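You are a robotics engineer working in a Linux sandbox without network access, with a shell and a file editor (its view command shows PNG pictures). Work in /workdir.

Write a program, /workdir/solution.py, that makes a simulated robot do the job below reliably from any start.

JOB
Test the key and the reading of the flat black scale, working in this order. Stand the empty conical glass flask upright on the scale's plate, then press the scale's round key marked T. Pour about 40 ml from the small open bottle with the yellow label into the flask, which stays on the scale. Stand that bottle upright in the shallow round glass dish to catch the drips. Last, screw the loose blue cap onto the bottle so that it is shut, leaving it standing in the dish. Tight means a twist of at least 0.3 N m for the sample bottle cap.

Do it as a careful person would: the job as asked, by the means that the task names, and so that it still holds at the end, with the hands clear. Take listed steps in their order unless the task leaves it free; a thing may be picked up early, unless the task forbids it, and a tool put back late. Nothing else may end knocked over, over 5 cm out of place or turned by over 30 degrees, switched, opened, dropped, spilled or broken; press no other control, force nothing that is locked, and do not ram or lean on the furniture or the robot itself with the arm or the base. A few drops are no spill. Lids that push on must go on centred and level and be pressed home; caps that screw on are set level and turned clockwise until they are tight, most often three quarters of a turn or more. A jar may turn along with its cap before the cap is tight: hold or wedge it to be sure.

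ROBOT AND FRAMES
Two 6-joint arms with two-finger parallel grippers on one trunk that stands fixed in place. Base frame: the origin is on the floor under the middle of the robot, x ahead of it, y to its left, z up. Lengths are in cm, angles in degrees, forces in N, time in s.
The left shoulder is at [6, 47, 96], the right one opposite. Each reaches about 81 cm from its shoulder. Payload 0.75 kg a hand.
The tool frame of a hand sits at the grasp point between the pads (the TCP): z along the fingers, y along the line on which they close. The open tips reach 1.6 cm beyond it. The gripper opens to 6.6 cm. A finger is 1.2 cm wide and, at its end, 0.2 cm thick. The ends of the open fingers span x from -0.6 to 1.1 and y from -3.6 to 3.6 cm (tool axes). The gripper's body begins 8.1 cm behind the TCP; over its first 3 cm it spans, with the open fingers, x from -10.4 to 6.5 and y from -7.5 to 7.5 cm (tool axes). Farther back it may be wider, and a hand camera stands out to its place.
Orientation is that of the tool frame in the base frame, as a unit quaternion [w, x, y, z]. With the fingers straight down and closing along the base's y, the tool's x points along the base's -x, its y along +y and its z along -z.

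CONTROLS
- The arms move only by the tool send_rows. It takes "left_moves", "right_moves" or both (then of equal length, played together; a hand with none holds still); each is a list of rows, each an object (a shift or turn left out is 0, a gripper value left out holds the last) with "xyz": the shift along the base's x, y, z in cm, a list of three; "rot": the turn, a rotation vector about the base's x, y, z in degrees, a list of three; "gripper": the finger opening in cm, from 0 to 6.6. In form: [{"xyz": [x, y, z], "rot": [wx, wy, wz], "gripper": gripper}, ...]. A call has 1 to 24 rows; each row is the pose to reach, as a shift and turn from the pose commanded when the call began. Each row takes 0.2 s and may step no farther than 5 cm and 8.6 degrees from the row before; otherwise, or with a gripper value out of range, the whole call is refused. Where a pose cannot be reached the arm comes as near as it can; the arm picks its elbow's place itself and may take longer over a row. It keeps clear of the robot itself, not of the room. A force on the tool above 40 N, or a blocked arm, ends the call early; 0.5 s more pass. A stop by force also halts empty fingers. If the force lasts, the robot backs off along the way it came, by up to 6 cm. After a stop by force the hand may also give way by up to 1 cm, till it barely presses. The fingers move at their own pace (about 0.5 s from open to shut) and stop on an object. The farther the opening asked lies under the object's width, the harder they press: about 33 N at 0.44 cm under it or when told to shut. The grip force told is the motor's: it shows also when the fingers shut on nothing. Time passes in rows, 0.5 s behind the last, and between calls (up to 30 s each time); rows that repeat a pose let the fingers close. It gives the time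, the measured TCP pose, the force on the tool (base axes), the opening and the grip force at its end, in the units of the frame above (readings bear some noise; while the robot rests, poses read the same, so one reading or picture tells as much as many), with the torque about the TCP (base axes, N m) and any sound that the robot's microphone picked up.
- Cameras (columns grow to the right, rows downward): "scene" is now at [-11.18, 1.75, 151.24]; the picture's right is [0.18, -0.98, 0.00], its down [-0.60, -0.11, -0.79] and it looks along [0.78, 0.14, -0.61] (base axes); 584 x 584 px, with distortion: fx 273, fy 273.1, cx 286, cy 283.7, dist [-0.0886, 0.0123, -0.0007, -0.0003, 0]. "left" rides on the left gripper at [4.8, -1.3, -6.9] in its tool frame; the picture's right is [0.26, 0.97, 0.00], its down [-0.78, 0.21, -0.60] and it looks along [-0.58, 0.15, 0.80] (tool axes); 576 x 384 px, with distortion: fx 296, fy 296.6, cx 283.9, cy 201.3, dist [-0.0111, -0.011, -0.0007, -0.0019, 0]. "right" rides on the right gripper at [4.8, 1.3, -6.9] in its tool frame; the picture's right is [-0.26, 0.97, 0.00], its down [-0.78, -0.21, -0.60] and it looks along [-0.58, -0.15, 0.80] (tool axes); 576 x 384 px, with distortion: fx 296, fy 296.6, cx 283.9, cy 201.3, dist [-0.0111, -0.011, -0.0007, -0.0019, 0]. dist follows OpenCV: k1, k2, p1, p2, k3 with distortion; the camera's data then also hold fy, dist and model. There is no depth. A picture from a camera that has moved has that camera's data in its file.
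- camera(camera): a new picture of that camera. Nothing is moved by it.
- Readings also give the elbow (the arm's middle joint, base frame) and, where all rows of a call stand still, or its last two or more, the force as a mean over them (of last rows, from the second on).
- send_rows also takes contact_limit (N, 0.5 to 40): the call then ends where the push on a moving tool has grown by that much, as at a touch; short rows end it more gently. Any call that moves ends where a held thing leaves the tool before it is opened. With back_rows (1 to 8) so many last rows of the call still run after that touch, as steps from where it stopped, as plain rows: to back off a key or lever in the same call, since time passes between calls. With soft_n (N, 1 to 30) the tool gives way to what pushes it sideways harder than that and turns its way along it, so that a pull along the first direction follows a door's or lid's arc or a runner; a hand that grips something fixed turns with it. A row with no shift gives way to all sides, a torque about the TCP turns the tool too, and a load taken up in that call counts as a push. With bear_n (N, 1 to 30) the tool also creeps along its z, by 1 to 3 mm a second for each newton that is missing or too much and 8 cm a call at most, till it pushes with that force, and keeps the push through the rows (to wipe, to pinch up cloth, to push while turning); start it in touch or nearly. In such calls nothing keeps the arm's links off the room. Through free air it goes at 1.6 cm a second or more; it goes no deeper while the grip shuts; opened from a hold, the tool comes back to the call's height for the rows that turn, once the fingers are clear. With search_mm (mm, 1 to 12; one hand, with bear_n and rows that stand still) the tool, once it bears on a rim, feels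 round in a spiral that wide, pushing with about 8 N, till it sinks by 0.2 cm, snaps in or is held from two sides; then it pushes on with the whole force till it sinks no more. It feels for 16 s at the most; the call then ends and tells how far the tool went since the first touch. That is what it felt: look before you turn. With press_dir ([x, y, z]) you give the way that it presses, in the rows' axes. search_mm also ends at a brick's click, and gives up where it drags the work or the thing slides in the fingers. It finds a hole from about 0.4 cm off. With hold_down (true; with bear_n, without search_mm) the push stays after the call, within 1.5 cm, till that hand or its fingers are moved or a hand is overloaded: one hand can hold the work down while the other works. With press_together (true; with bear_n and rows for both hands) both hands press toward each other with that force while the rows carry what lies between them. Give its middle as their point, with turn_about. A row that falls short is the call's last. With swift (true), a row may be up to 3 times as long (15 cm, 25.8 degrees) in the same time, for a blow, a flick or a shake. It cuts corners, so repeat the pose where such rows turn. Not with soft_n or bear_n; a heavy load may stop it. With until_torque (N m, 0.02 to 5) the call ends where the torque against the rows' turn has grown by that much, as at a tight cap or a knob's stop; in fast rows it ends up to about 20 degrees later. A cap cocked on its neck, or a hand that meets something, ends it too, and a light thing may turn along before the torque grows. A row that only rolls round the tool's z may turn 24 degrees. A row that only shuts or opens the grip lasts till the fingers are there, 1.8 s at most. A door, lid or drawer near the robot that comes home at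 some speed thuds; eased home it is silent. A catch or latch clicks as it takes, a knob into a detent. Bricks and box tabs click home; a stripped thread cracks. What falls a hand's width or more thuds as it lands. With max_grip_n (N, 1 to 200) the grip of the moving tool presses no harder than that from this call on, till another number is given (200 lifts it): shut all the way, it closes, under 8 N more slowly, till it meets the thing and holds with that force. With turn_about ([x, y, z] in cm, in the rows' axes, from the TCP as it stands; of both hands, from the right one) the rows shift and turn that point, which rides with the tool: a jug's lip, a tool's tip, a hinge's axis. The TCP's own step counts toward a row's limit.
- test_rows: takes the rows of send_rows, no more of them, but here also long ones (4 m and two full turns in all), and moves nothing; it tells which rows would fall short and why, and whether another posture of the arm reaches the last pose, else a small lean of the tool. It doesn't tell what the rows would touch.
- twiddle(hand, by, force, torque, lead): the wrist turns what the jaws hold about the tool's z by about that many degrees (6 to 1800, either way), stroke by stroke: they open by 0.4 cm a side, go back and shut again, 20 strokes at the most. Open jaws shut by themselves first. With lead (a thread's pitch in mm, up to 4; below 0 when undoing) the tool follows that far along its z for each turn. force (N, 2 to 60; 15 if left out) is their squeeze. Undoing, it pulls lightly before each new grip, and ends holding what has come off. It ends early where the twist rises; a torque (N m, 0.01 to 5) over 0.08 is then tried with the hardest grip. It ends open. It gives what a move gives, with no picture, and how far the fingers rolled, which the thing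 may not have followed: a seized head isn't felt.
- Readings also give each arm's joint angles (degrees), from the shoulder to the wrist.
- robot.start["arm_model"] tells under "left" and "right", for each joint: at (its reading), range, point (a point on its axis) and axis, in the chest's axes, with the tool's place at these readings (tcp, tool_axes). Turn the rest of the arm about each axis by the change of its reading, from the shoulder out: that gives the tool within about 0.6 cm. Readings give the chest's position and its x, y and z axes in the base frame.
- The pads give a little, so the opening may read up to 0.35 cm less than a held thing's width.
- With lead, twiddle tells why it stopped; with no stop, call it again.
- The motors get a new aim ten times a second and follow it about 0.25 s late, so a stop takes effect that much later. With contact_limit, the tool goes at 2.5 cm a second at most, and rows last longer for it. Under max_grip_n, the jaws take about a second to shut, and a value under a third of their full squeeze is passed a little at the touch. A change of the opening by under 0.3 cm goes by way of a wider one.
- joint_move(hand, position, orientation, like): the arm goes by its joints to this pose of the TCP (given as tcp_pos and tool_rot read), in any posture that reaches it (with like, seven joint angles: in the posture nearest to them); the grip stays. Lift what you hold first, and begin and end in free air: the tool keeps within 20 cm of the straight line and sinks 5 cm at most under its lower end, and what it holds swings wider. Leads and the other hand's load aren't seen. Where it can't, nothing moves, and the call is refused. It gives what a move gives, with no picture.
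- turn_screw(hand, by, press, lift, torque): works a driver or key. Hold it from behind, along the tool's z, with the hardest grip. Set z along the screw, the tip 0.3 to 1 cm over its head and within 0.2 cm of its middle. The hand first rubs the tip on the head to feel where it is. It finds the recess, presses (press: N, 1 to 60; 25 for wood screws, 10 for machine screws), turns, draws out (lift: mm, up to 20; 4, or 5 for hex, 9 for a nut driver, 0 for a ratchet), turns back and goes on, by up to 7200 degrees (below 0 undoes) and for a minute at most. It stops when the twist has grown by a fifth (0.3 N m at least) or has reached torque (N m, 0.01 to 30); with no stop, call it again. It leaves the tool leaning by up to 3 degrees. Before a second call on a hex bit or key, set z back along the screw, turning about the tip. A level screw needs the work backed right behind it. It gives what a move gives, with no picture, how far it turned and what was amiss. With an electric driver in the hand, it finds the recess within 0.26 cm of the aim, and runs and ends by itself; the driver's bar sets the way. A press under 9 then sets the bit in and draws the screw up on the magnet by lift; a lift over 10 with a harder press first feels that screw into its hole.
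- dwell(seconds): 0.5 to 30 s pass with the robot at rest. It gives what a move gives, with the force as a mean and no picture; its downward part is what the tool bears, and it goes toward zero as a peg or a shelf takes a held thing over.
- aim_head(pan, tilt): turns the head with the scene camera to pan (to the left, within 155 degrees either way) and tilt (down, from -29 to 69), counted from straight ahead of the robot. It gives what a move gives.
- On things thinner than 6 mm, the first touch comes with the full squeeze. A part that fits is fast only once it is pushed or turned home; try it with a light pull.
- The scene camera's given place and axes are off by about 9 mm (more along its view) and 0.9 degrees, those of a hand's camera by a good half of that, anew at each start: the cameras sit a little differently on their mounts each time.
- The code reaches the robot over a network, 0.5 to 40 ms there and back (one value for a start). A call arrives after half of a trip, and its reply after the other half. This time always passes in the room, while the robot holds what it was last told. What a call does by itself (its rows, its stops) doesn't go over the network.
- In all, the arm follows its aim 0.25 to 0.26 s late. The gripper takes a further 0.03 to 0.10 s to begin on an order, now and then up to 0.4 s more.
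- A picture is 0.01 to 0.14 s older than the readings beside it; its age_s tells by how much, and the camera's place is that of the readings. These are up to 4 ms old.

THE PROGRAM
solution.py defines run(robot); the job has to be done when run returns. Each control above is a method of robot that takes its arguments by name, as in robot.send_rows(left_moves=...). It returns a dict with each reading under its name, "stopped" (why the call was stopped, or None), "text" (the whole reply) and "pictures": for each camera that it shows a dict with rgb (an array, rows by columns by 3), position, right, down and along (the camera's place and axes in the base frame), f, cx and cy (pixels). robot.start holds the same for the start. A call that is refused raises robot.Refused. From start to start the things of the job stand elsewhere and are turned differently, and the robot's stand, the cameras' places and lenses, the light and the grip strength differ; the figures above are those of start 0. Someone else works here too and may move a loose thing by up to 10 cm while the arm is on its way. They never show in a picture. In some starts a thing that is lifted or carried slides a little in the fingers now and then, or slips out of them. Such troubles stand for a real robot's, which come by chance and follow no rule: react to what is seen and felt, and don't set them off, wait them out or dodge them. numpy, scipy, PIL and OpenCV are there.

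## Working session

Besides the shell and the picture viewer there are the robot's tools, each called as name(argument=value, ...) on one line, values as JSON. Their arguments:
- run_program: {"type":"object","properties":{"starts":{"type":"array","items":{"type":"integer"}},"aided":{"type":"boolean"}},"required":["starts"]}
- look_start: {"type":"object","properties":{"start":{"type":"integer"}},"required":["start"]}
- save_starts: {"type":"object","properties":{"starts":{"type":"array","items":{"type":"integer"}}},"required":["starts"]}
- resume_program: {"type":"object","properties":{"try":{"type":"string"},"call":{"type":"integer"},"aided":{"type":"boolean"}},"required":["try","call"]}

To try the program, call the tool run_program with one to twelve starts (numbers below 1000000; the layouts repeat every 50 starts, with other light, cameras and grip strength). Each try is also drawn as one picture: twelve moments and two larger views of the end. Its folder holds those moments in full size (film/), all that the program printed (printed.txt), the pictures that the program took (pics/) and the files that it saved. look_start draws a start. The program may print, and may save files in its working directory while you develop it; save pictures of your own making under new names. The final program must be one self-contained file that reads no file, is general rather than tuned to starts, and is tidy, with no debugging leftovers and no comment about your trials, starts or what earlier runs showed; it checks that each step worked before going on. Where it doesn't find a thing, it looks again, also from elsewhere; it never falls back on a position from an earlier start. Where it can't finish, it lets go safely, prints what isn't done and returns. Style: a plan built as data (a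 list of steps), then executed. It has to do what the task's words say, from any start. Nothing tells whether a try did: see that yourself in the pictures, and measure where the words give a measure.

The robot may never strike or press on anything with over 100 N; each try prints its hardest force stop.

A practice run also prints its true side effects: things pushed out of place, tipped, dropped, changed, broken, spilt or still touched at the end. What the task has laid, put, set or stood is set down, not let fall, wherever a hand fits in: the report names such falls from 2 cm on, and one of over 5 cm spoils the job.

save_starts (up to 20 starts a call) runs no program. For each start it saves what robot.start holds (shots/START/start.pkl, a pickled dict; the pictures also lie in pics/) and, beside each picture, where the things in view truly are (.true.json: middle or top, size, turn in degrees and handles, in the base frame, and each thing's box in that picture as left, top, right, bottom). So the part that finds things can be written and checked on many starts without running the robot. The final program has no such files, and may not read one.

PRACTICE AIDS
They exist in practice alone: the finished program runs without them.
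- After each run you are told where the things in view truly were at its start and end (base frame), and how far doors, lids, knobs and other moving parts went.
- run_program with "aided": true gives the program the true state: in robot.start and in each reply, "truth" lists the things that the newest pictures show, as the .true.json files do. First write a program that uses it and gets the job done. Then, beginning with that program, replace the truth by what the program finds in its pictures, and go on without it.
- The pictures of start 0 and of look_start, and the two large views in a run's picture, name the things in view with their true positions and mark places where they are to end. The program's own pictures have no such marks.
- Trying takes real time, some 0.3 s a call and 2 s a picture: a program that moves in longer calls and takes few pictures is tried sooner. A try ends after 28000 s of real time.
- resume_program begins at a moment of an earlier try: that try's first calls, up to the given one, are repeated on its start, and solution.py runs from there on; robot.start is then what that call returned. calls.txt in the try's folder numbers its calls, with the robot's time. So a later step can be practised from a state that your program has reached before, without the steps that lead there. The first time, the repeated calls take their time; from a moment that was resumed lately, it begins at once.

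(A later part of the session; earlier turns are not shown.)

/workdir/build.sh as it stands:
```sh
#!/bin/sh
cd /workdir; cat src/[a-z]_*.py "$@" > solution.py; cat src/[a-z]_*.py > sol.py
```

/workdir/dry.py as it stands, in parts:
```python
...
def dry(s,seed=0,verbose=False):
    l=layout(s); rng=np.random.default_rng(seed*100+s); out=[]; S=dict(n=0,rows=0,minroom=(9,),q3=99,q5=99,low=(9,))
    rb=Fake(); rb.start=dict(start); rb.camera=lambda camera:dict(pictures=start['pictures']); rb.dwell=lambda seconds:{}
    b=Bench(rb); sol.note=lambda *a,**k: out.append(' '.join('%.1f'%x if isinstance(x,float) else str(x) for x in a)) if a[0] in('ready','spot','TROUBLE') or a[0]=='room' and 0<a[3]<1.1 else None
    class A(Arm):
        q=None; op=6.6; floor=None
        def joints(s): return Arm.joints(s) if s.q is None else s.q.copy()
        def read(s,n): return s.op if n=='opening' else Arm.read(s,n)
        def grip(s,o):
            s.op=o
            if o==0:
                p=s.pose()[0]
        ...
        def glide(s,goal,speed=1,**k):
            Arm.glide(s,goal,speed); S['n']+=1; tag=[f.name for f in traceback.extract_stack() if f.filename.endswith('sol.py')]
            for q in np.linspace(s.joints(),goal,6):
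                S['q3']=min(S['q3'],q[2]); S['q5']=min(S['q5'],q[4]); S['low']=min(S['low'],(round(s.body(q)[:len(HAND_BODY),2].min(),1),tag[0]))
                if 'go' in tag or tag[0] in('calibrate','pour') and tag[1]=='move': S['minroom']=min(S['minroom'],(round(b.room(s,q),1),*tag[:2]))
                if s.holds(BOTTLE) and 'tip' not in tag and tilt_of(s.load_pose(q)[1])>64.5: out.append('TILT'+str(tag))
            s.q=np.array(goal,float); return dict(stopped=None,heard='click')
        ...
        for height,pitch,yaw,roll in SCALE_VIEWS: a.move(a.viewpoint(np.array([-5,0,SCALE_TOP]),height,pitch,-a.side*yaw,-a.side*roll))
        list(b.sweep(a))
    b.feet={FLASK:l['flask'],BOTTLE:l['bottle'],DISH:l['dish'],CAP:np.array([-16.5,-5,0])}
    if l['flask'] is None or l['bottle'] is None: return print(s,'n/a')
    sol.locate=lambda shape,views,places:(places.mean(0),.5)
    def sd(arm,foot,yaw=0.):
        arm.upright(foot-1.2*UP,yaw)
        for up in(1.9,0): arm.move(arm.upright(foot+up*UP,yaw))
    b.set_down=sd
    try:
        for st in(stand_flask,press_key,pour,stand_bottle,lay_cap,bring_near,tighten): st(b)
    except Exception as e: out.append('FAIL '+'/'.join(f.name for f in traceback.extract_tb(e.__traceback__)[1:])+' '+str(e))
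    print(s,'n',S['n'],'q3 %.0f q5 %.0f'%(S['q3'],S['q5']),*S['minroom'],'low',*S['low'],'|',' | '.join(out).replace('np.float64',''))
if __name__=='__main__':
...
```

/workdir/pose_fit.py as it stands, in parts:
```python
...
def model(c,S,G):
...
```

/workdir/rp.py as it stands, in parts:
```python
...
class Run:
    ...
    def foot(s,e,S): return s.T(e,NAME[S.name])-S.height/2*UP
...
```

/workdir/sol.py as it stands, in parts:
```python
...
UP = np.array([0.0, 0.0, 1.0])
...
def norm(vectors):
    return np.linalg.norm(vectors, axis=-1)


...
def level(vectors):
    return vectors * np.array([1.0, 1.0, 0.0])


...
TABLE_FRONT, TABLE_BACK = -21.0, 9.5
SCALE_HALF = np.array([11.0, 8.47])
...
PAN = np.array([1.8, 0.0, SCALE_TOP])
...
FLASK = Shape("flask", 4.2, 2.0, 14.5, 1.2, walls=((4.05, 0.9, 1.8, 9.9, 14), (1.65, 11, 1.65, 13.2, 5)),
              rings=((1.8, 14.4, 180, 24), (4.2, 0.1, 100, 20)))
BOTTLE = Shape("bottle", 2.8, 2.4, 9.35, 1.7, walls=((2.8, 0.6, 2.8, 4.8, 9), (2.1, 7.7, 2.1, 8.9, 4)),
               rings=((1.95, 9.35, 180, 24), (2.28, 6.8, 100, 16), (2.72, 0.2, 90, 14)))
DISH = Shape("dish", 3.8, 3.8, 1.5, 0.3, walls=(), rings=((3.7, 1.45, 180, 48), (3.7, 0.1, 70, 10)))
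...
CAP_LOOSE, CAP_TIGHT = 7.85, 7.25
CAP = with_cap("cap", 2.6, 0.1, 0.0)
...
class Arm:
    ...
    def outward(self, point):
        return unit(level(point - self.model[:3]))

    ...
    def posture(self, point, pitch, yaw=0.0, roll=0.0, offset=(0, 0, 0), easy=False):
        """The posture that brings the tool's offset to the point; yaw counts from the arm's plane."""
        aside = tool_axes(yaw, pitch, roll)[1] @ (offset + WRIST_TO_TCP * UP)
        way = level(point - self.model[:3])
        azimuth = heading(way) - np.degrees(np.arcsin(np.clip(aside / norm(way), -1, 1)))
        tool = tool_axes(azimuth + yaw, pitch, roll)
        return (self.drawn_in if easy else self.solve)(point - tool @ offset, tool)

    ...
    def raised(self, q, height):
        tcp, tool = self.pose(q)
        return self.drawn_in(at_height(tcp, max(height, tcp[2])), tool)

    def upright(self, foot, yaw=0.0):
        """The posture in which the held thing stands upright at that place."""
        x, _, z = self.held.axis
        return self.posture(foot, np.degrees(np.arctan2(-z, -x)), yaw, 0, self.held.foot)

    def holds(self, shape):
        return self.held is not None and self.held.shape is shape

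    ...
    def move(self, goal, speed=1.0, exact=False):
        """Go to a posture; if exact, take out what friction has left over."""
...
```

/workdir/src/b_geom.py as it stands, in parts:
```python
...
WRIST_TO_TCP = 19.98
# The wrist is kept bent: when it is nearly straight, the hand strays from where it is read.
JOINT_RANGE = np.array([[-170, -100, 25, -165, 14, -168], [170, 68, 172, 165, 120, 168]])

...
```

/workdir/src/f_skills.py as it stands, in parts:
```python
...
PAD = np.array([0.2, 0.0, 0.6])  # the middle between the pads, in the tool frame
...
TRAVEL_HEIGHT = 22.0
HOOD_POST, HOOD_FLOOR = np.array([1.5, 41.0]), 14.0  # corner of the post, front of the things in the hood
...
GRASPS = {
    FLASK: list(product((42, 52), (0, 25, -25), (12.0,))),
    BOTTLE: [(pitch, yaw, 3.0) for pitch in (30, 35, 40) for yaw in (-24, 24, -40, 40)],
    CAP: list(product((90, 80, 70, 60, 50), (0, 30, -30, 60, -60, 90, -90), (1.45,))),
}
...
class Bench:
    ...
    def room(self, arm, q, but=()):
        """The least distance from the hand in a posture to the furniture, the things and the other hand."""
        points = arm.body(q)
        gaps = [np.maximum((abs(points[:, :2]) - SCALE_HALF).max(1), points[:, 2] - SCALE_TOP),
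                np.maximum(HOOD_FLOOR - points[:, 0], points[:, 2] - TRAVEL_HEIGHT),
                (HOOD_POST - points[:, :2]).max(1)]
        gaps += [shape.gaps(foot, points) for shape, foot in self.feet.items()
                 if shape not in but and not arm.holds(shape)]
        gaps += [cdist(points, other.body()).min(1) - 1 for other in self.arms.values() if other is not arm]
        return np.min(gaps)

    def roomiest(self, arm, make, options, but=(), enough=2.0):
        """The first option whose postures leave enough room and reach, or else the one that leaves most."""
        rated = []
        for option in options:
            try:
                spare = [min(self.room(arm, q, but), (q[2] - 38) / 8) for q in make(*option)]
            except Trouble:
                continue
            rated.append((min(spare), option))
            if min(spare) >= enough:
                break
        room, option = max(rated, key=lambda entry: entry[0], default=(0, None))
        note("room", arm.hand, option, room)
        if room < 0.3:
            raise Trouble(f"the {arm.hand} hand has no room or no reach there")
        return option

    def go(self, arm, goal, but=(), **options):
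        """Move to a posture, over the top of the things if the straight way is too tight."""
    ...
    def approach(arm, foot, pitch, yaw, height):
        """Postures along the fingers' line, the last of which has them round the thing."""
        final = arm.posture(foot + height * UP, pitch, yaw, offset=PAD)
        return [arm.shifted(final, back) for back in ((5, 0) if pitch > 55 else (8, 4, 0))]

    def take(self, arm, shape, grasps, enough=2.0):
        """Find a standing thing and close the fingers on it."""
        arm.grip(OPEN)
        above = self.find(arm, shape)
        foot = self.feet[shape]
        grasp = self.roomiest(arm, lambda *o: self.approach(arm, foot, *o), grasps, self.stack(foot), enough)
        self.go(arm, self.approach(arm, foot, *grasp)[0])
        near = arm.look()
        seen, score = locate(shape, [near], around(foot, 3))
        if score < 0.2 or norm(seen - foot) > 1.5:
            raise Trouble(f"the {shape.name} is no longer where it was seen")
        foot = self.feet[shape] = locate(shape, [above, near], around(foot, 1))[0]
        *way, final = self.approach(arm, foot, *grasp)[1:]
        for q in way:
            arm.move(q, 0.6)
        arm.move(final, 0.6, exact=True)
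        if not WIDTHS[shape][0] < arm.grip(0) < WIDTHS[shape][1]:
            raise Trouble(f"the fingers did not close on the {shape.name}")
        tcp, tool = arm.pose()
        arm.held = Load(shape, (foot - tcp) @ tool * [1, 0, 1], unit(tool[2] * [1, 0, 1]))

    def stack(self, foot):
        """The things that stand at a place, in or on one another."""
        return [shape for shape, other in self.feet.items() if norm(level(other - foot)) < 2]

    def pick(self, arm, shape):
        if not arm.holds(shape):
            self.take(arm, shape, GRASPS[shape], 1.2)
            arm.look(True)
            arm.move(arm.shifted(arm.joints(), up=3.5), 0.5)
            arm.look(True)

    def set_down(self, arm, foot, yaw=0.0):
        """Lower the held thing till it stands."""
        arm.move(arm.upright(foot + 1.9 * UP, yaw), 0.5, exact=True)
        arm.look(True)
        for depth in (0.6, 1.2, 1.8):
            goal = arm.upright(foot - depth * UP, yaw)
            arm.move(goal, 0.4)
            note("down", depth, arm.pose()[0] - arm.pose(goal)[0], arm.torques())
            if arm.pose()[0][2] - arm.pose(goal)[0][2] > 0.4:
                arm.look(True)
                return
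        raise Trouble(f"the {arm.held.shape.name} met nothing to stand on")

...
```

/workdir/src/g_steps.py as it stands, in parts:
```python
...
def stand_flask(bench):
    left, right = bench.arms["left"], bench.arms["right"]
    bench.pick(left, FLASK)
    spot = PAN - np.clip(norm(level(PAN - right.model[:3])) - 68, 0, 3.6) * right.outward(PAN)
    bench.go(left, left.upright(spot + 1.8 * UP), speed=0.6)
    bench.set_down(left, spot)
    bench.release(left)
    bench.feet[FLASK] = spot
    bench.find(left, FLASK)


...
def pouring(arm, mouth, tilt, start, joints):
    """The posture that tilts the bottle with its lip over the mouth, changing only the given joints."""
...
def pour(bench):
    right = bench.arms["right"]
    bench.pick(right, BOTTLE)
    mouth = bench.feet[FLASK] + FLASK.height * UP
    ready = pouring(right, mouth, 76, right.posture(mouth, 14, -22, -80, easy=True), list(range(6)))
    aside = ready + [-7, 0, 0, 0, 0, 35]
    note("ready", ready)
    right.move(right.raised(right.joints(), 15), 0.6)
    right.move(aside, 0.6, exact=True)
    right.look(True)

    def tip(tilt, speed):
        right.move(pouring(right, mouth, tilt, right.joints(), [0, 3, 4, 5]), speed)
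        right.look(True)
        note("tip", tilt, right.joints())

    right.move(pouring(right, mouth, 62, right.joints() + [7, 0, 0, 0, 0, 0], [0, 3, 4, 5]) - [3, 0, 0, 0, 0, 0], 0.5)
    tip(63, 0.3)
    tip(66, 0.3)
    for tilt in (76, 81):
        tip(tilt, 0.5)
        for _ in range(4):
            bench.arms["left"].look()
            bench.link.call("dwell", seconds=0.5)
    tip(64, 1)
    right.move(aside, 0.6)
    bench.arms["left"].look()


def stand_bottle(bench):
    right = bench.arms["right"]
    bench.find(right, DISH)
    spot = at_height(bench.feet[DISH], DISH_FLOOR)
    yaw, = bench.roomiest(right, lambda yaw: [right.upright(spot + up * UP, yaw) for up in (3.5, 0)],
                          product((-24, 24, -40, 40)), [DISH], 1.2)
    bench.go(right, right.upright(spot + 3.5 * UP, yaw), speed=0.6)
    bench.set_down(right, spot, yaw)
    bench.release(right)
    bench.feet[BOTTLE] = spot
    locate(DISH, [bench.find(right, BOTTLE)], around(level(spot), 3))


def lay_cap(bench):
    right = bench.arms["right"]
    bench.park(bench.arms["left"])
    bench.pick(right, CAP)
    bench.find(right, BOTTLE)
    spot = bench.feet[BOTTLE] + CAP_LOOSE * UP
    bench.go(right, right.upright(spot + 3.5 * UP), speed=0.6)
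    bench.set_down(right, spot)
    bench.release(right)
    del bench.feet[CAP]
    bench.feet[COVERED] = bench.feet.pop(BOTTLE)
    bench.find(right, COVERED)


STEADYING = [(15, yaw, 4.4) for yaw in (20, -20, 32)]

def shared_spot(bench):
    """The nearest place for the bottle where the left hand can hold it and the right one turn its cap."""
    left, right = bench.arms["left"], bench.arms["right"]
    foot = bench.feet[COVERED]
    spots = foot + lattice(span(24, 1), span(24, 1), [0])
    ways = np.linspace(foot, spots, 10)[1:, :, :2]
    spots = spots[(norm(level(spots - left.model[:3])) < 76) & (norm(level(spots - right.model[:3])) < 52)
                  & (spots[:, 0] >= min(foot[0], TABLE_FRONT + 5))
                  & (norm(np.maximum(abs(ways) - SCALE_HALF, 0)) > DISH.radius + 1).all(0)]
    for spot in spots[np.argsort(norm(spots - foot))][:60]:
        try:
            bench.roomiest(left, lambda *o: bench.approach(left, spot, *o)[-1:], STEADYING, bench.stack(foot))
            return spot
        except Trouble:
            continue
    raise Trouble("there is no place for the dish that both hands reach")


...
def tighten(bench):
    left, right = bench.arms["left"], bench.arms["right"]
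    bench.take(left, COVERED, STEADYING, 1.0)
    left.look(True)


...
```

```bash
cd /workdir && python3 - <<'E'
p='src/f_skills.py'; s=open(p).read()
s=s.replace("FLASK: list(product((42, 52), (0, 25, -25), (12.0,))),","FLASK: list(product((42, 32, 22, 14), (0, 20, -20), (12.0,))),")
s=s.replace('''    def pick(self, arm, shape):
        if not arm.holds(shape):
            self.take(arm, shape, GRASPS[shape], 1.2)''','''    def pick(self, arm, shape, *bound_for):
        if not arm.holds(shape):
            self.take(arm, shape, GRASPS[shape], bound_for)''')
s=s.replace("def take(self, arm, shape, grasps, enough=2.0):\n        \"\"\"Find a standing thing and close the fingers on it.","def take(self, arm, shape, grasps, bound_for=()):\n        \"\"\"Find a standing thing and grip it in a way that also suits the places it is bound for.")
s=s.replace("        grasp = self.roomiest(arm, lambda *o: self.approach(arm, foot, *o), grasps, self.stack(foot), enough)\n",'''
        def postures(pitch, yaw, height):
            later = [arm.posture(place + height * UP, pitch, yaw, offset=PAD) for place in bound_for]
            return self.approach(arm, foot, pitch, yaw, height) + later

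        grasp = self.roomiest(arm, postures, grasps, self.stack(foot), 1.5)
''')
open(p,'w').write(s)
p='src/g_steps.py'; s=open(p).read()
s=s.replace('''    bench.pick(left, FLASK)
    spot = PAN - np.clip(norm(level(PAN - right.model[:3])) - 68, 0, 3.6) * right.outward(PAN)
    bench.go(left, left.upright(spot + 1.8 * UP), speed=0.6)
    bench.set_down(left, spot)
''','''    spot = PAN - np.clip(norm(level(PAN - right.model[:3])) - 68, 0, 3.6) * right.outward(PAN)
    bench.pick(left, FLASK, spot + 2 * UP)
    bench.set_down(left, spot, (0, 20, -20), 2)
''')
s=s.replace('''    yaw, = bench.roomiest(right, lambda yaw: [right.upright(spot + up * UP, yaw) for up in (3.5, 0)],
                          product((-24, 24, -40, 40)), [DISH], 1.2)
    bench.go(right, right.upright(spot + 3.5 * UP, yaw), speed=0.6)
    bench.set_down(right, spot, yaw)
''','''    bench.set_down(right, spot, (-24, 24, -40, 40), 3.5)
''')
s=s.replace('''    bench.go(right, right.upright(spot + 3.5 * UP), speed=0.6)
    bench.set_down(right, spot)
''','''    bench.set_down(right, spot, (0, -30, 30, -60), 3.5)
''').replace("bench.pick(right, CAP)","bench.pick(right, CAP, bench.feet[BOTTLE] + (CAP_LOOSE + 5) * UP)")
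open(p,'w').write(s)
p='src/f_skills.py'; s=open(p).read()
s=s.replace('''    def set_down(self, arm, foot, yaw=0.0):
        """Lower the held thing till it stands."""
''','''    def set_down(self, arm, foot, yaws, hover):
        """Carry the held thing to the hover height over a place and lower it till it stands."""
        yaw, = self.roomiest(arm, lambda yaw: [arm.upright(foot + up * UP, yaw) for up in (hover, 1.5)],
                             product(yaws), self.stack(foot), 1.2)
        self.go(arm, arm.upright(foot + hover * UP, yaw), speed=0.6)
        self.lower(arm, foot, yaw)

    def lower(self, arm, foot, yaw):
''')
open(p,'w').write(s)
p='dry.py'; s=open(p).read()
s=s.replace("b.set_down=sd","b.lower=sd").replace(".replace('np.float64',''))",".replace('np.float64',''),flush=True)").replace("*tag[:2]))","*tag[:2],str(q.round())))").replace("in('ready','spot','TROUBLE')","in('spot','TROUBLE')")
open(p,'w').write(s)
E
./build.sh devtail.py; python3 dry.py 0,1,3,12,15,16,17,19,34,35,37,38,39,27 | sort -n | cut -c1-330
```

```text
0 n 100 q3 53 q5 17 -0.2 pour move [ 39.  33.  67. -72.  17.  28.] low 1.9 pour | spot [0. 0. 0.] | FAIL tighten/take/roomiest/postures 'float' object is not iterable
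1 n 115 q3 58 q5 17 -0.7 pour move [  31.   13.   99. -121.   17.   79.] low 1.9 pour | spot [-2.  3.  0.] | FAIL tighten/take/roomiest/postures 'float' object is not iterable
3 n 95 q3 56 q5 17 -3.5 pour move [ 45.  26.  78. -89.  17.  47.] low 1.9 pour | spot [0. 0. 0.] | FAIL tighten/take/roomiest/postures 'float' object is not iterable
12 n 41 q3 58 q5 17 2.0 stand_flask set_down [-43.  37.  58.   0.  17.  -0.] low 9 | FAIL stand_flask/set_down/sd/upright/posture/solve a place is out of the left arm's reach
15 n 41 q3 58 q5 17 2.0 stand_flask set_down [-43.  37.  58.   0.  17.  -0.] low 9 | FAIL stand_flask/set_down/sd/upright/posture/solve a place is out of the left arm's reach
16 n 41 q3 57 q5 17 2.0 stand_flask pick [-31.  -0.  93.  40.  50. -45.] low 9 | FAIL stand_flask/set_down/sd/upright/posture/solve a place is out of the left arm's reach
17 n 102 q3 52 q5 17 -3.3 pour move [ 47.  32.  69. -74.  17.  31.] low 1.9 pour | spot [0. 0. 0.] | FAIL tighten/take/roomiest/postures 'float' object is not iterable
19 n 39 q3 57 q5 17 1.8 stand_flask set_down [-43.  25.  76.  29.  18. -32.] low 9 | FAIL stand_flask/set_down/sd/upright/posture/solve a place is out of the left arm's reach
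27 n 117 q3 53 q5 17 -0.2 pour move [ 39.  33.  67. -72.  17.  28.] low 1.9 pour | spot [-8.  5.  0.] | FAIL tighten/take/roomiest/postures 'float' object is not iterable
34 n 110 q3 60 q5 17 -2.4 pour move [ 39.  25.  80. -92.  17.  50.] low 1.9 pour | spot [-5. 10.  0.] | FAIL tighten/take/roomiest/postures 'float' object is not iterable
35 n 115 q3 58 q5 17 -1.8 pour move [  31.   14.   97. -108.   19.   71.] low 3.8 pour | spot [-7. 13.  0.] | FAIL tighten/take/roomiest/postures 'float' object is not iterable
37 n 40 q3 55 q5 18 2.0 stand_flask set_down [-38.  39.  55.   0.  18.  -0.] low 9 | FAIL stand_flask/set_down/sd/upright/posture/solve a place is out of the left arm's reach
38 n 109 q3 60 q5 17 -2.4 pour move [ 39.  25.  80. -92.  17.  50.] low 1.9 pour | spot [0. 3. 0.] | FAIL tighten/take/roomiest/postures 'float' object is not iterable
39 n 108 q3 63 q5 17 -2.8 pour move [ 42.  32.  69. -74.  17.  31.] low 1.9 pour | spot [-2.  6.  0.] | FAIL tighten/take/roomiest/postures 'float' object is not iterable
```

```bash
cd /workdir && python3 - <<'E'
p='src/b_geom.py'; s=open(p).read()
s=s.replace("# The wrist is kept bent: when it is nearly straight, the hand strays from where it is read.\n","").replace("25, -165, 14, -168]","25, -165, 7, -168]")
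s+='''

def ease(q):
    """How far a posture is from being awkward: 0 if it is, 2 or more if it is an easy one.

    The wrist is kept bent: when it is nearly straight, the hand strays from where it is read.
    """
    return min((q[2] - 38) / 8, (q[4] - 13) / 3.5, *(JOINT_RANGE[1] - abs(q))[3:] / [10, 3, 5])
'''
open(p,'w').write(s)
p='src/f_skills.py'; s=open(p).read()
s=s.replace("(q[2] - 38) / 8)","ease(q))").replace("np.maximum(HOOD_FLOOR - points[:, 0], points[:, 2] - TRAVEL_HEIGHT),","HOOD_FLOOR + 0.3 * points[:, 2] - points[:, 0],")
open(p,'w').write(s)
p='src/g_steps.py'; s=open(p).read()
s=s.replace("ready + [-7, 0, 0, 0, 0, 35]","ready + [-3.5, 0, 0, 0, 0, 25]").replace("STEADYING, 1.0)","STEADYING)")
s=s.replace("    right.move(pouring(right, mouth, 62, right.joints() + [7, 0, 0, 0, 0, 0], [0, 3, 4, 5]) - [3, 0, 0, 0, 0, 0], 0.5)\n","")
s=s.replace("right.raised(right.joints(), 15)","right.raised(right.joints(), 18)")
open(p,'w').write(s)
E
./build.sh devtail.py; python3 dry.py 0,1,3,12,15,16,17,19,34,35,37,38,39,27,21,33 1 | sort -n | cut -c1-330
```

```text
0 n 106 q3 53 q5 17 0.8 pour move [ 44.  33.  62. -34.  17. -36.] low 1.0 tighten | spot [0. 0. 0.]
1 n 120 q3 51 q5 17 0.8 pour move [  37.   13.   99. -111.   17.   44.] low 1.0 tighten | spot [-2.  3.  0.]
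3 n 99 q3 52 q5 17 0.8 pour move [ 52.  27.  79. -84.  17.  20.] low 1.0 tighten | spot [0. 0. 0.]
12 n 129 q3 51 q5 10 0.8 pour move [ 40.  33.  67. -68.  17.  -0.] low 1.0 tighten | spot [-3.  9.  0.]
15 n 129 q3 50 q5 17 0.8 pour move [ 40.  33.  66. -57.  17.  -7.] low 1.0 tighten | spot [-2.  5.  0.]
16 n 121 q3 50 q5 16 0.8 pour move [ 41.  26.  79. -79.  21.  17.] low 1.0 tighten | spot [-4.  9.  0.] | room right (40, -24, 3.6) 0.8
17 n 105 q3 53 q5 17 0.8 pour move [ 53.  32.  69. -69.  17.   1.] low 1.0 tighten | spot [0. 0. 0.]
19 n 121 q3 52 q5 17 0.8 pour move [ 39.  26.  78. -76.  17.  15.] low 1.0 tighten | spot [-6. 14.  0.]
21 n 110 q3 51 q5 16 0.8 pour move [  45.   13.   99. -109.   17.   44.] low 1.0 tighten | room left (15, -20, 4.4) 1.0 | spot [-1.  3.  0.] | room left (15, -20, 4.4) 1.0
27 n 122 q3 53 q5 17 0.8 pour move [ 45.  33.  67. -58.  17.  -6.] low 1.0 tighten | spot [-8.  5.  0.]
33 n 105 q3 52 q5 17 0.2 press_key go [ 61.  32.  68.  -2.  54. -44.] low 1.0 tighten | room right (65, -45) 0.8 | spot [0. 0. 0.]
34 n 116 q3 51 q5 17 0.8 pour move [ 45.  25.  80. -85.  17.  22.] low 1.0 tighten | spot [-5. 10.  0.]
35 n 124 q3 43 q5 14 -0.1 pour move [  40.   15.   96. -114.   18.   48.] low 1.0 tighten | room left (14, -20, 12.0) 0.6 | room left (-20,) 0.5 | room left (15, 32, 4.4) 0.7 | spot [-7. 13.  0.] | room left (15, 32, 4.4) 0.7
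37 n 112 q3 39 q5 10 -0.2 pour move [ 41.  54.  39. -95.  17.  33.] low 1.9 pour | FAIL bring_near/shared_spot there is no place for the dish that both hands reach
38 n 114 q3 55 q5 16 0.8 pour move [ 48.  25.  79. -78.  21.  15.] low 1.0 tighten | spot [0. 3. 0.] | room right (40, -24, 3.6) 0.9
39 n 116 q3 50 q5 16 0.8 pour move [ 48.  34.  65. -49.  17. -19.] low 1.0 tighten | spot [-2.  6.  0.] | room right (40, -24, 3.6) 1.0
```

```bash
cd /workdir && python3 - <<'E'
p='src/g_steps.py'; s=open(p).read()
a=s.index("    spots = spots[(norm(level(spots - left"); b=s.index("        try:\n            bench.roomiest(left")
s=s[:a]+'''    spots = spots[(spots[:, 0] >= min(foot[0], TABLE_FRONT + 5))
                  & (norm(np.maximum(abs(ways) - SCALE_HALF, 0)) > DISH.radius + 1).all(0)]
    too_far = sum(np.maximum(norm(level(spots - arm.model[:3])) - reach, 0) for arm, reach in ((left, 75), (right, 51.5)))
    for spot in spots[np.argsort(norm(spots - foot) + 5 * too_far)][:60]:
'''+s[b:]
s=s.replace("(20, -20, 32)]","(20, -20, 26, -26, 34)]").replace("(0, 20, -20), 2)","(0, 20, 26, -20), 2)")
open(p,'w').write(s)
p='src/f_skills.py'; s=open(p).read()
s=s.replace("(0, 20, -20), (12.0,)","(0, 20, 26, -20), (12.0,)")
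open(p,'w').write(s)
E
./build.sh devtail.py; python3 dry.py 35,37 1 | sort -n | cut -c1-330
```

```text
35 n 123 q3 55 q5 17 -0.1 pour move [  40.   15.   96. -114.   18.   48.] low 1.0 tighten | spot [-8. 14.  0.]
37 n 134 q3 39 q5 10 -0.2 pour move [ 41.  54.  39. -95.  17.  33.] low 1.0 tighten | spot [-4.  4.  0.]
```

run_program(starts=[4,37,12,21,33,35], aided=true)

```text
start 4: the program ran to its end; ended at 235 s after 128 calls; force stops 0; side effects: none; picture: runs/026_start4/film.png
truly, at the start (base frame, cm): conical flask middle [45.4, 29.2, 97.2], turned 124.0 degrees; bench scale pan top [50.8, 0.0, 91.8], turned -90.0 degrees; bench scale tare button middle [40.4, -5.5, 91.9], slid to -0.0 (shut 0.0, open 0.2); sample bottle middle [49.9, -22.6, 94.7], turned 54.0 degrees; glass dish middle [36.7, -20.3, 90.7], turned 16.0 degrees; hood light switch middle [50.9, 45.0, 130.0], turned to 14.0 degrees (shut -14.0, open 14.0); fan switch middle [50.9, 45.0, 137.0], turned to 14.0 degrees (shut -14.0, open 14.0); memory module middle [68.8, -45.9, 93.3], turned -116.0 degrees
truly, at the end (base frame, cm): conical flask middle [51.4, -0.8, 99.0], turned 99.0 degrees; bench scale pan top [50.8, 0.0, 91.8], turned -90.0 degrees; bench scale tare button middle [40.4, -5.5, 91.9], slid to -0.0 (shut 0.0, open 0.2); sample bottle middle [49.9, -22.6, 94.7], turned 54.0 degrees; glass dish middle [36.7, -20.3, 90.7], turned 16.0 degrees; sample bottle cap middle [32.5, -5.0, 91.2], turned -90.0 degrees; memory module middle [66.2, -14.5, 90.5], turned -85.0 degrees; bench scale middle [49.0, 0.0, 90.9], turned -90.0 degrees; memory module middle [67.9, -42.8, 91.9], turned -116.0 degrees; intake tray middle [69.5, -15.0, 91.6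], turned -86.0 degrees; memory module middle [69.6, -15.2, 90.5], turned -87.0 degrees; memory module middle [68.5, -44.0, 91.9], turned -116.0 degrees; memory module middle [68.8, -45.9, 93.3], turned -116.0 degrees; slotted board rack middle [69.4, -44.7, 91.5], turned -116.0 degrees; laptop memory module middle [73.3, -18.5, 90.5], turned -84.0 degrees; memory module middle [71.9, -44.7, 91.9], turned -116.0 degrees
truly, parts that move: bench scale tare button slides from 0 (shut) to 2 (open) mm: -0 at the start, -0 to -0 on the way, -0 at the end; hood light switch turns from -14 (shut) to 14 (open) degrees: 14 at the start, 14 to 14 on the way, 14 at the end; fan switch turns from -14 (shut) to 14 (open) degrees: 14 at the start, 14 to 14 on the way, 14 at the end; stirrer switch turns from -14 (shut) to 14 (open) degrees: -14 at the start, -14 to -14 on the way, -14 at the end; stirrer speed dial turns from 0 (shut) to 270 (open) degrees: 0 at the start, 0 to 0 on the way, 0 at the end
.py", line 804, in pick
    self.take(arm, shape, GRASPS[shape], bound_for)
    ~~~~~~~~~^^^^^^^^^^^^^^^^^^^^^^^^^^^^^^^^^^^^^^
  File "solution.py", line 787, in take
    raise Trouble(f"the {shape.name} is no longer where it was seen")
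<run_path>.Trouble: the bottle is no longer where it was seen

start 37: the program ran to its end; ended at 259 s after 136 calls; force stops 0; side effects: sample bottle is still touched; picture: runs/026_start37/film.png
truly, at the start (base frame, cm): conical flask middle [62.3, 24.2, 97.2], turned -123.0 degrees; bench scale pan top [65.8, 5.0, 91.8], turned -90.0 degrees; sample bottle middle [67.9, -17.8, 94.7], turned -14.0 degrees; glass dish middle [52.1, -19.6, 90.7], turned -24.0 degrees; hood light switch middle [65.9, 50.0, 130.0], turned to 14.0 degrees (shut -14.0, open 14.0); fan switch middle [65.9, 50.0, 137.0], turned to 14.0 degrees (shut -14.0, open 14.0)
truly, at the end (base frame, cm): conical flask middle [64.4, 2.5, 99.0], turned -138.0 degrees; bench scale pan top [65.8, 5.0, 91.8], turned -90.0 degrees; bench scale tare button middle [55.4, -0.5, 91.9], slid to -0.0 (shut 0.0, open 0.2); sample bottle middle [68.0, -17.9, 94.7], turned -15.0 degrees; glass dish middle [52.1, -19.6, 90.7], turned -24.0 degrees; intake tray middle [84.5, -10.0, 91.6], turned -86.0 degrees; memory module middle [84.6, -10.2, 90.5], turned -87.0 degrees; laptop memory module middle [88.3, -13.5, 90.5], turned -84.0 degrees; sample bottle cap middle [47.5, 0.0, 91.2], turned -90.0 degrees; bench scale middle [64.0, 5.0, 90.9], turned -90.0 degrees; laptop memory module middle [87.8, -5.5, 90.5], turned -86.0 degrees; memory module middle [82.9, -37.8, 91.9], turned -116.0 degrees; memory module middle [83.5, -39.0, 91.9], turned -116.0 degrees; slotted board rack middle [84.4, -39.7, 91.5], turned -116.0 degrees; memory module middle [83.8, -40.9, 93.3], turned -116.0 degrees; memory module middle [86.9, -39.7, 91.9], turned -116.0 degrees
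truly, parts that move: hood light switch turns from -14 (shut) to 14 (open) degrees: 14 at the start, 14 to 14 on the way, 14 at the end; fan switch turns from -14 (shut) to 14 (open) degrees: 14 at the start, 14 to 14 on the way, 14 at the end; bench scale tare button slides from 0 (shut) to 2 (open) mm: -0 at the start, -0 to -0 on the way, -0 at the end; stirrer speed dial turns from 0 (shut) to 270 (open) degrees: 0 at the start, 0 to 0 on the way, 0 at the end
tion.py", line 804, in pick
    self.take(arm, shape, GRASPS[shape], bound_for)
    ~~~~~~~~~^^^^^^^^^^^^^^^^^^^^^^^^^^^^^^^^^^^^^^
  File "solution.py", line 794, in take
    raise Trouble(f"the fingers did not close on the {shape.name}")
<run_path>.Trouble: the fingers did not close on the bottle

start 12: the program ran to its end; ended at 396 s after 228 calls; force stops 0; side effects: spilled 31 ml or g; something was spilt; picture: runs/026_start12/film.png
truly, at the start (base frame, cm): conical flask middle [52.8, 19.2, 97.2], turned 51.0 degrees; bench scale pan top [60.8, 0.0, 91.8], turned -90.0 degrees; bench scale tare button middle [50.4, -5.5, 91.9], slid to -0.0 (shut 0.0, open 0.2); sample bottle middle [62.7, -29.6, 94.7], turned 51.0 degrees; glass dish middle [46.8, -27.6, 90.7], turned -65.0 degrees; hood light switch middle [60.9, 45.0, 130.0], turned to 14.0 degrees (shut -14.0, open 14.0); fan switch middle [60.9, 45.0, 137.0], turned to 14.0 degrees (shut -14.0, open 14.0)
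truly, at the end (base frame, cm): conical flask middle [63.6, -0.3, 99.0], turned 40.0 degrees; bench scale pan top [60.8, 0.0, 91.8], turned -90.0 degrees; bench scale tare button middle [50.4, -5.5, 91.9], slid to -0.0 (shut 0.0, open 0.2); sample bottle middle [47.1, -27.2, 95.1], turned 34.0 degrees; glass dish middle [46.8, -27.6, 90.7], turned -65.0 degrees; sample bottle cap middle [42.5, -5.0, 91.2], turned -90.0 degrees; bench scale middle [59.0, 0.0, 90.9], turned -90.0 degrees; hood light switch middle [60.9, 45.0, 130.0], turned to 14.0 degrees (shut -14.0, open 14.0); fan switch middle [60.9, 45.0, 137.0], turned to 14.0 degrees (shut -14.0, open 14.0); waste bottle cap middle [81.5, 21.5, 106.4], turned -90.0 degrees; intake tray middle [79.5, -15.0, 91.6], turned -86.0 degrees; memory module middle [79.6, -15.2, 90.5], turned -87.0 degrees; waste bottle middle [81.5, 21.5, 98.6], turned -90.0 degrees; laptop memory module middle [82.8, -10.5, 90.5], turned -86.0 degrees; wash bottle middle [82.6, 32.5, 100.5], turned -30.0 degrees; laptop memory module middle [83.3, -18.5, 90.5], turned -84.0 degrees
truly, parts that move: bench scale tare button slides from 0 (shut) to 2 (open) mm: -0 at the start, -0 to -0 on the way, -0 at the end; hood light switch turns from -14 (shut) to 14 (open) degrees: 14 at the start, 14 to 14 on the way, 14 at the end; fan switch turns from -14 (shut) to 14 (open) degrees: 14 at the start, 14 to 14 on the way, 14 at the end; right waste cupboard door turns from 0 (shut) to 108 (open) degrees: 0 at the start, 0 to 0 on the way, 0 at the end
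olution.py", line 804, in pick
    self.take(arm, shape, GRASPS[shape], bound_for)
    ~~~~~~~~~^^^^^^^^^^^^^^^^^^^^^^^^^^^^^^^^^^^^^^
  File "solution.py", line 794, in take
    raise Trouble(f"the fingers did not close on the {shape.name}")
<run_path>.Trouble: the fingers did not close on the cap

start 21: the program ran to its end; ended at 135 s after 73 calls; force stops 0; side effects: none; picture: runs/026_start21/film.png
truly, at the start (base frame, cm): conical flask middle [38.7, 22.3, 97.2], turned 77.0 degrees; bench scale pan top [45.8, -5.0, 91.8], turned -90.0 degrees; sample bottle middle [50.7, -20.2, 94.7], turned 154.0 degrees; glass dish middle [29.2, -28.5, 90.7], turned 159.0 degrees; hood light switch middle [45.9, 40.0, 130.0], turned to 14.0 degrees (shut -14.0, open 14.0); fan switch middle [45.9, 40.0, 137.0], turned to 14.0 degrees (shut -14.0, open 14.0); memory module middle [62.9, -47.8, 91.9], turned -116.0 degrees; memory module middle [63.8, -50.9, 93.3], turned -116.0 degrees; memory module middle [63.5, -49.0, 91.9], turned -116.0 degrees; memory module middle [64.9, -51.3, 92.0], turned -116.0 degrees; white vent plug middle [70.0, -50.0, 101.4], turned -90.0 degrees; slotted board rack middle [64.4, -49.7, 91.5], turned -116.0 degrees; bluish PTFE tubing middle [71.9, -48.5, 105.7]; white vent plug middle [70.8, -55.2, 103.4], turned -90.0 degrees; memory module middle [66.9, -49.7, 91.9], turned -116.0 degrees; sample bottle cap middle [27.5, -10.0, 91.2], turned -90.0 degrees
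truly, at the end (base frame, cm): conical flask middle [47.1, 22.2, 97.2], turned 54.0 degrees; bench scale pan top [45.8, -5.0, 91.8], turned -90.0 degrees; sample bottle middle [50.7, -20.2, 94.7], turned 154.0 degrees; glass dish middle [29.2, -28.5, 90.7], turned 159.0 degrees; waste bottle cap middle [66.5, 16.5, 106.4], turned -90.0 degrees; waste bottle middle [66.5, 16.5, 98.6], turned -90.0 degrees; wash bottle middle [67.6, 27.5, 100.5], turned -30.0 degrees; bench scale middle [44.0, -5.0, 90.9], turned -90.0 degrees; hood light switch middle [45.9, 40.0, 130.0], turned to 14.0 degrees (shut -14.0, open 14.0); short stir bar middle [72.0, 6.0, 90.4], turned -90.0 degrees; sample bottle cap middle [27.5, -10.0, 91.2], turned -90.0 degrees; long stir bar middle [76.0, 5.0, 90.4], turned -90.0 degrees; stirrer speed dial middle [80.0, 10.5, 95.2], turned to 0.0 degrees (shut 0.0, open 270.0); fan switch middle [45.9, 40.0, 137.0], turned to 14.0 degrees (shut -14.0, open 14.0); memory module middle [62.9, -47.8, 91.9], turned -116.0 degrees; laptop memory module middle [67.8, -15.5, 90.5], turned -86.0 degrees
truly, parts that move: hood light switch turns from -14 (shut) to 14 (open) degrees: 14 at the start, 14 to 14 on the way, 14 at the end; fan switch turns from -14 (shut) to 14 (open) degrees: 14 at the start, 14 to 14 on the way, 14 at the end; bench scale tare button slides from 0 (shut) to 2 (open) mm: -0 at the start, -0 to -0 on the way, -0 at the end; stirrer speed dial turns from 0 (shut) to 270 (open) degrees: 0 at the start, 0 to 0 on the way, 0 at the end
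start), speed)
    ~~~~~~~~~~~~^^^^^^^^^^^^^^^^^^^^^^^^^^^^^^^^^^^^^^^
  File "solution.py", line 594, in advance
    raise Trouble(f"the {self.hand} arm {stop}")
<run_path>.Trouble: the left arm stopped in row 14 (left hand): the held thing left the tool; the commanded pose is now the measured one

start 33: the program ran to its end; ended at 325 s after 191 calls; force stops 0; side effects: spilled 9 ml or g; something was spilt; picture: runs/026_start33/film.png
truly, at the start (base frame, cm): conical flask middle [48.5, 29.2, 97.2], turned 63.0 degrees; bench scale pan top [45.8, 10.0, 91.8], turned -90.0 degrees; bench scale tare button middle [35.4, 4.5, 91.9], slid to -0.0 (shut 0.0, open 0.2); sample bottle middle [34.7, -3.8, 94.7], turned -74.0 degrees; glass dish middle [37.9, -13.7, 90.7], turned 21.0 degrees; hood light switch middle [45.9, 55.0, 130.0], turned to 14.0 degrees (shut -14.0, open 14.0); fan switch middle [45.9, 55.0, 137.0], turned to 14.0 degrees (shut -14.0, open 14.0); waste bottle cap middle [66.5, 31.5, 106.4], turned -90.0 degrees; memory module middle [63.8, -35.9, 93.3], turned -116.0 degrees; flow cell middle [66.8, -47.8, 94.3], turned -112.0 degrees; laptop memory module middle [58.6, -65.7, 90.5], turned 72.0 degrees; thin PTFE tubing middle [68.2, -52.7, 97.2]; memory module middle [60.1, -64.0, 90.2], turned -99.0 degrees; memory module middle [62.9, -32.8, 91.9], turned -116.0 degrees; white vent plug middle [70.8, -40.2, 103.4], turned -90.0 degrees; memory module middle [63.5, -34.0, 91.9], turned -116.0 degrees
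truly, at the end (base frame, cm): conical flask middle [45.9, 8.6, 99.0], turned 43.0 degrees; bench scale pan top [45.8, 10.0, 91.8], turned -90.0 degrees; bench scale tare button middle [35.4, 4.5, 91.9], slid to -0.0 (shut 0.0, open 0.2); sample bottle middle [38.1, -13.4, 95.1], turned -85.0 degrees; glass dish middle [38.0, -13.6, 90.7], turned 21.0 degrees; sample bottle cap middle [27.5, 5.0, 91.2], turned -90.0 degrees; bench scale middle [44.0, 10.0, 90.9], turned -90.0 degrees; hood light switch middle [45.9, 55.0, 130.0], turned to 14.0 degrees (shut -14.0, open 14.0); fan switch middle [45.9, 55.0, 137.0], turned to 14.0 degrees (shut -14.0, open 14.0); memory module middle [61.2, -4.5, 90.5], turned -85.0 degrees; waste bottle cap middle [66.5, 31.5, 106.4], turned -90.0 degrees; intake tray middle [64.5, -5.0, 91.6], turned -86.0 degrees; memory module middle [64.6, -5.2, 90.5], turned -87.0 degrees; waste bottle middle [66.5, 31.5, 98.6], turned -90.0 degrees; wash bottle middle [67.6, 42.5, 100.5], turned -30.0 degrees; laptop memory module middle [67.8, -0.5, 90.5], turned -86.0 degrees
truly, parts that move: bench scale tare button slides from 0 (shut) to 2 (open) mm: -0 at the start, -0 to -0 on the way, -0 at the end; hood light switch turns from -14 (shut) to 14 (open) degrees: 14 at the start, 14 to 14 on the way, 14 at the end; fan switch turns from -14 (shut) to 14 (open) degrees: 14 at the start, 14 to 14 on the way, 14 at the end; stirrer speed dial turns from 0 (shut) to 270 (open) degrees: 0 at the start, 0 to 0 on the way, 0 at the end; stirrer switch turns from -14 (shut) to 14 (open) degrees: -14 at the start, -14 to -14 on the way, -14 at the end
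olution.py", line 804, in pick
    self.take(arm, shape, GRASPS[shape], bound_for)
    ~~~~~~~~~^^^^^^^^^^^^^^^^^^^^^^^^^^^^^^^^^^^^^^
  File "solution.py", line 794, in take
    raise Trouble(f"the fingers did not close on the {shape.name}")
<run_path>.Trouble: the fingers did not close on the cap

start 35: the program ran to its end; ended at 154 s after 76 calls; force stops 0; side effects: none; picture: runs/026_start35/film.png
truly, at the start (base frame, cm): conical flask middle [42.4, 9.6, 97.2], turned 36.0 degrees; bench scale pan top [50.8, -10.0, 91.8], turned -90.0 degrees; bench scale tare button middle [40.4, -15.5, 91.9], slid to -0.0 (shut 0.0, open 0.2); sample bottle middle [55.0, -34.6, 94.7], turned 61.0 degrees; glass dish middle [41.9, -35.9, 90.7], turned -95.0 degrees; hood light switch middle [50.9, 35.0, 130.0], turned to 14.0 degrees (shut -14.0, open 14.0); fan switch middle [50.9, 35.0, 137.0], turned to 14.0 degrees (shut -14.0, open 14.0); sample bottle cap middle [32.5, -15.0, 91.2], turned -90.0 degrees
truly, at the end (base frame, cm): conical flask middle [42.4, 9.6, 97.2], turned 36.0 degrees; bench scale pan top [50.8, -10.0, 91.8], turned -90.0 degrees; bench scale tare button middle [40.4, -15.5, 91.9], slid to -0.0 (shut 0.0, open 0.2); sample bottle middle [55.0, -34.6, 94.7], turned 61.0 degrees; glass dish middle [41.9, -35.9, 90.7], turned -95.0 degrees; bench scale middle [49.0, -10.0, 90.9], turned -90.0 degrees; sample bottle cap middle [32.5, -15.0, 91.2], turned -90.0 degrees; hood light switch middle [50.9, 35.0, 130.0], turned to 14.0 degrees (shut -14.0, open 14.0); waste bottle cap middle [71.5, 11.5, 106.4], turned -90.0 degrees; waste bottle middle [71.5, 11.5, 98.6], turned -90.0 degrees; wash bottle middle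 [72.6, 22.5, 100.5], turned -30.0 degrees; fan switch middle [50.9, 35.0, 137.0], turned to 14.0 degrees (shut -14.0, open 14.0); memory module middle [67.9, -52.8, 91.9], turned -116.0 degrees; memory module middle [66.2, -24.5, 90.5], turned -85.0 degrees; memory module middle [68.5, -54.0, 91.9], turned -116.0 degrees; memory module middle [68.8, -55.9, 93.3], turned -116.0 degrees
truly, parts that move: bench scale tare button slides from 0 (shut) to 2 (open) mm: -0 at the start, -0 to -0 on the way, -0 at the end; hood light switch turns from -14 (shut) to 14 (open) degrees: 14 at the start, 14 to 14 on the way, 14 at the end; fan switch turns from -14 (shut) to 14 (open) degrees: 14 at the start, 14 to 14 on the way, 14 at the end
n.py", line 804, in pick
    self.take(arm, shape, GRASPS[shape], bound_for)
    ~~~~~~~~~^^^^^^^^^^^^^^^^^^^^^^^^^^^^^^^^^^^^^^
  File "solution.py", line 787, in take
    raise Trouble(f"the {shape.name} is no longer where it was seen")
<run_path>.Trouble: the flask is no longer where it was seen
```

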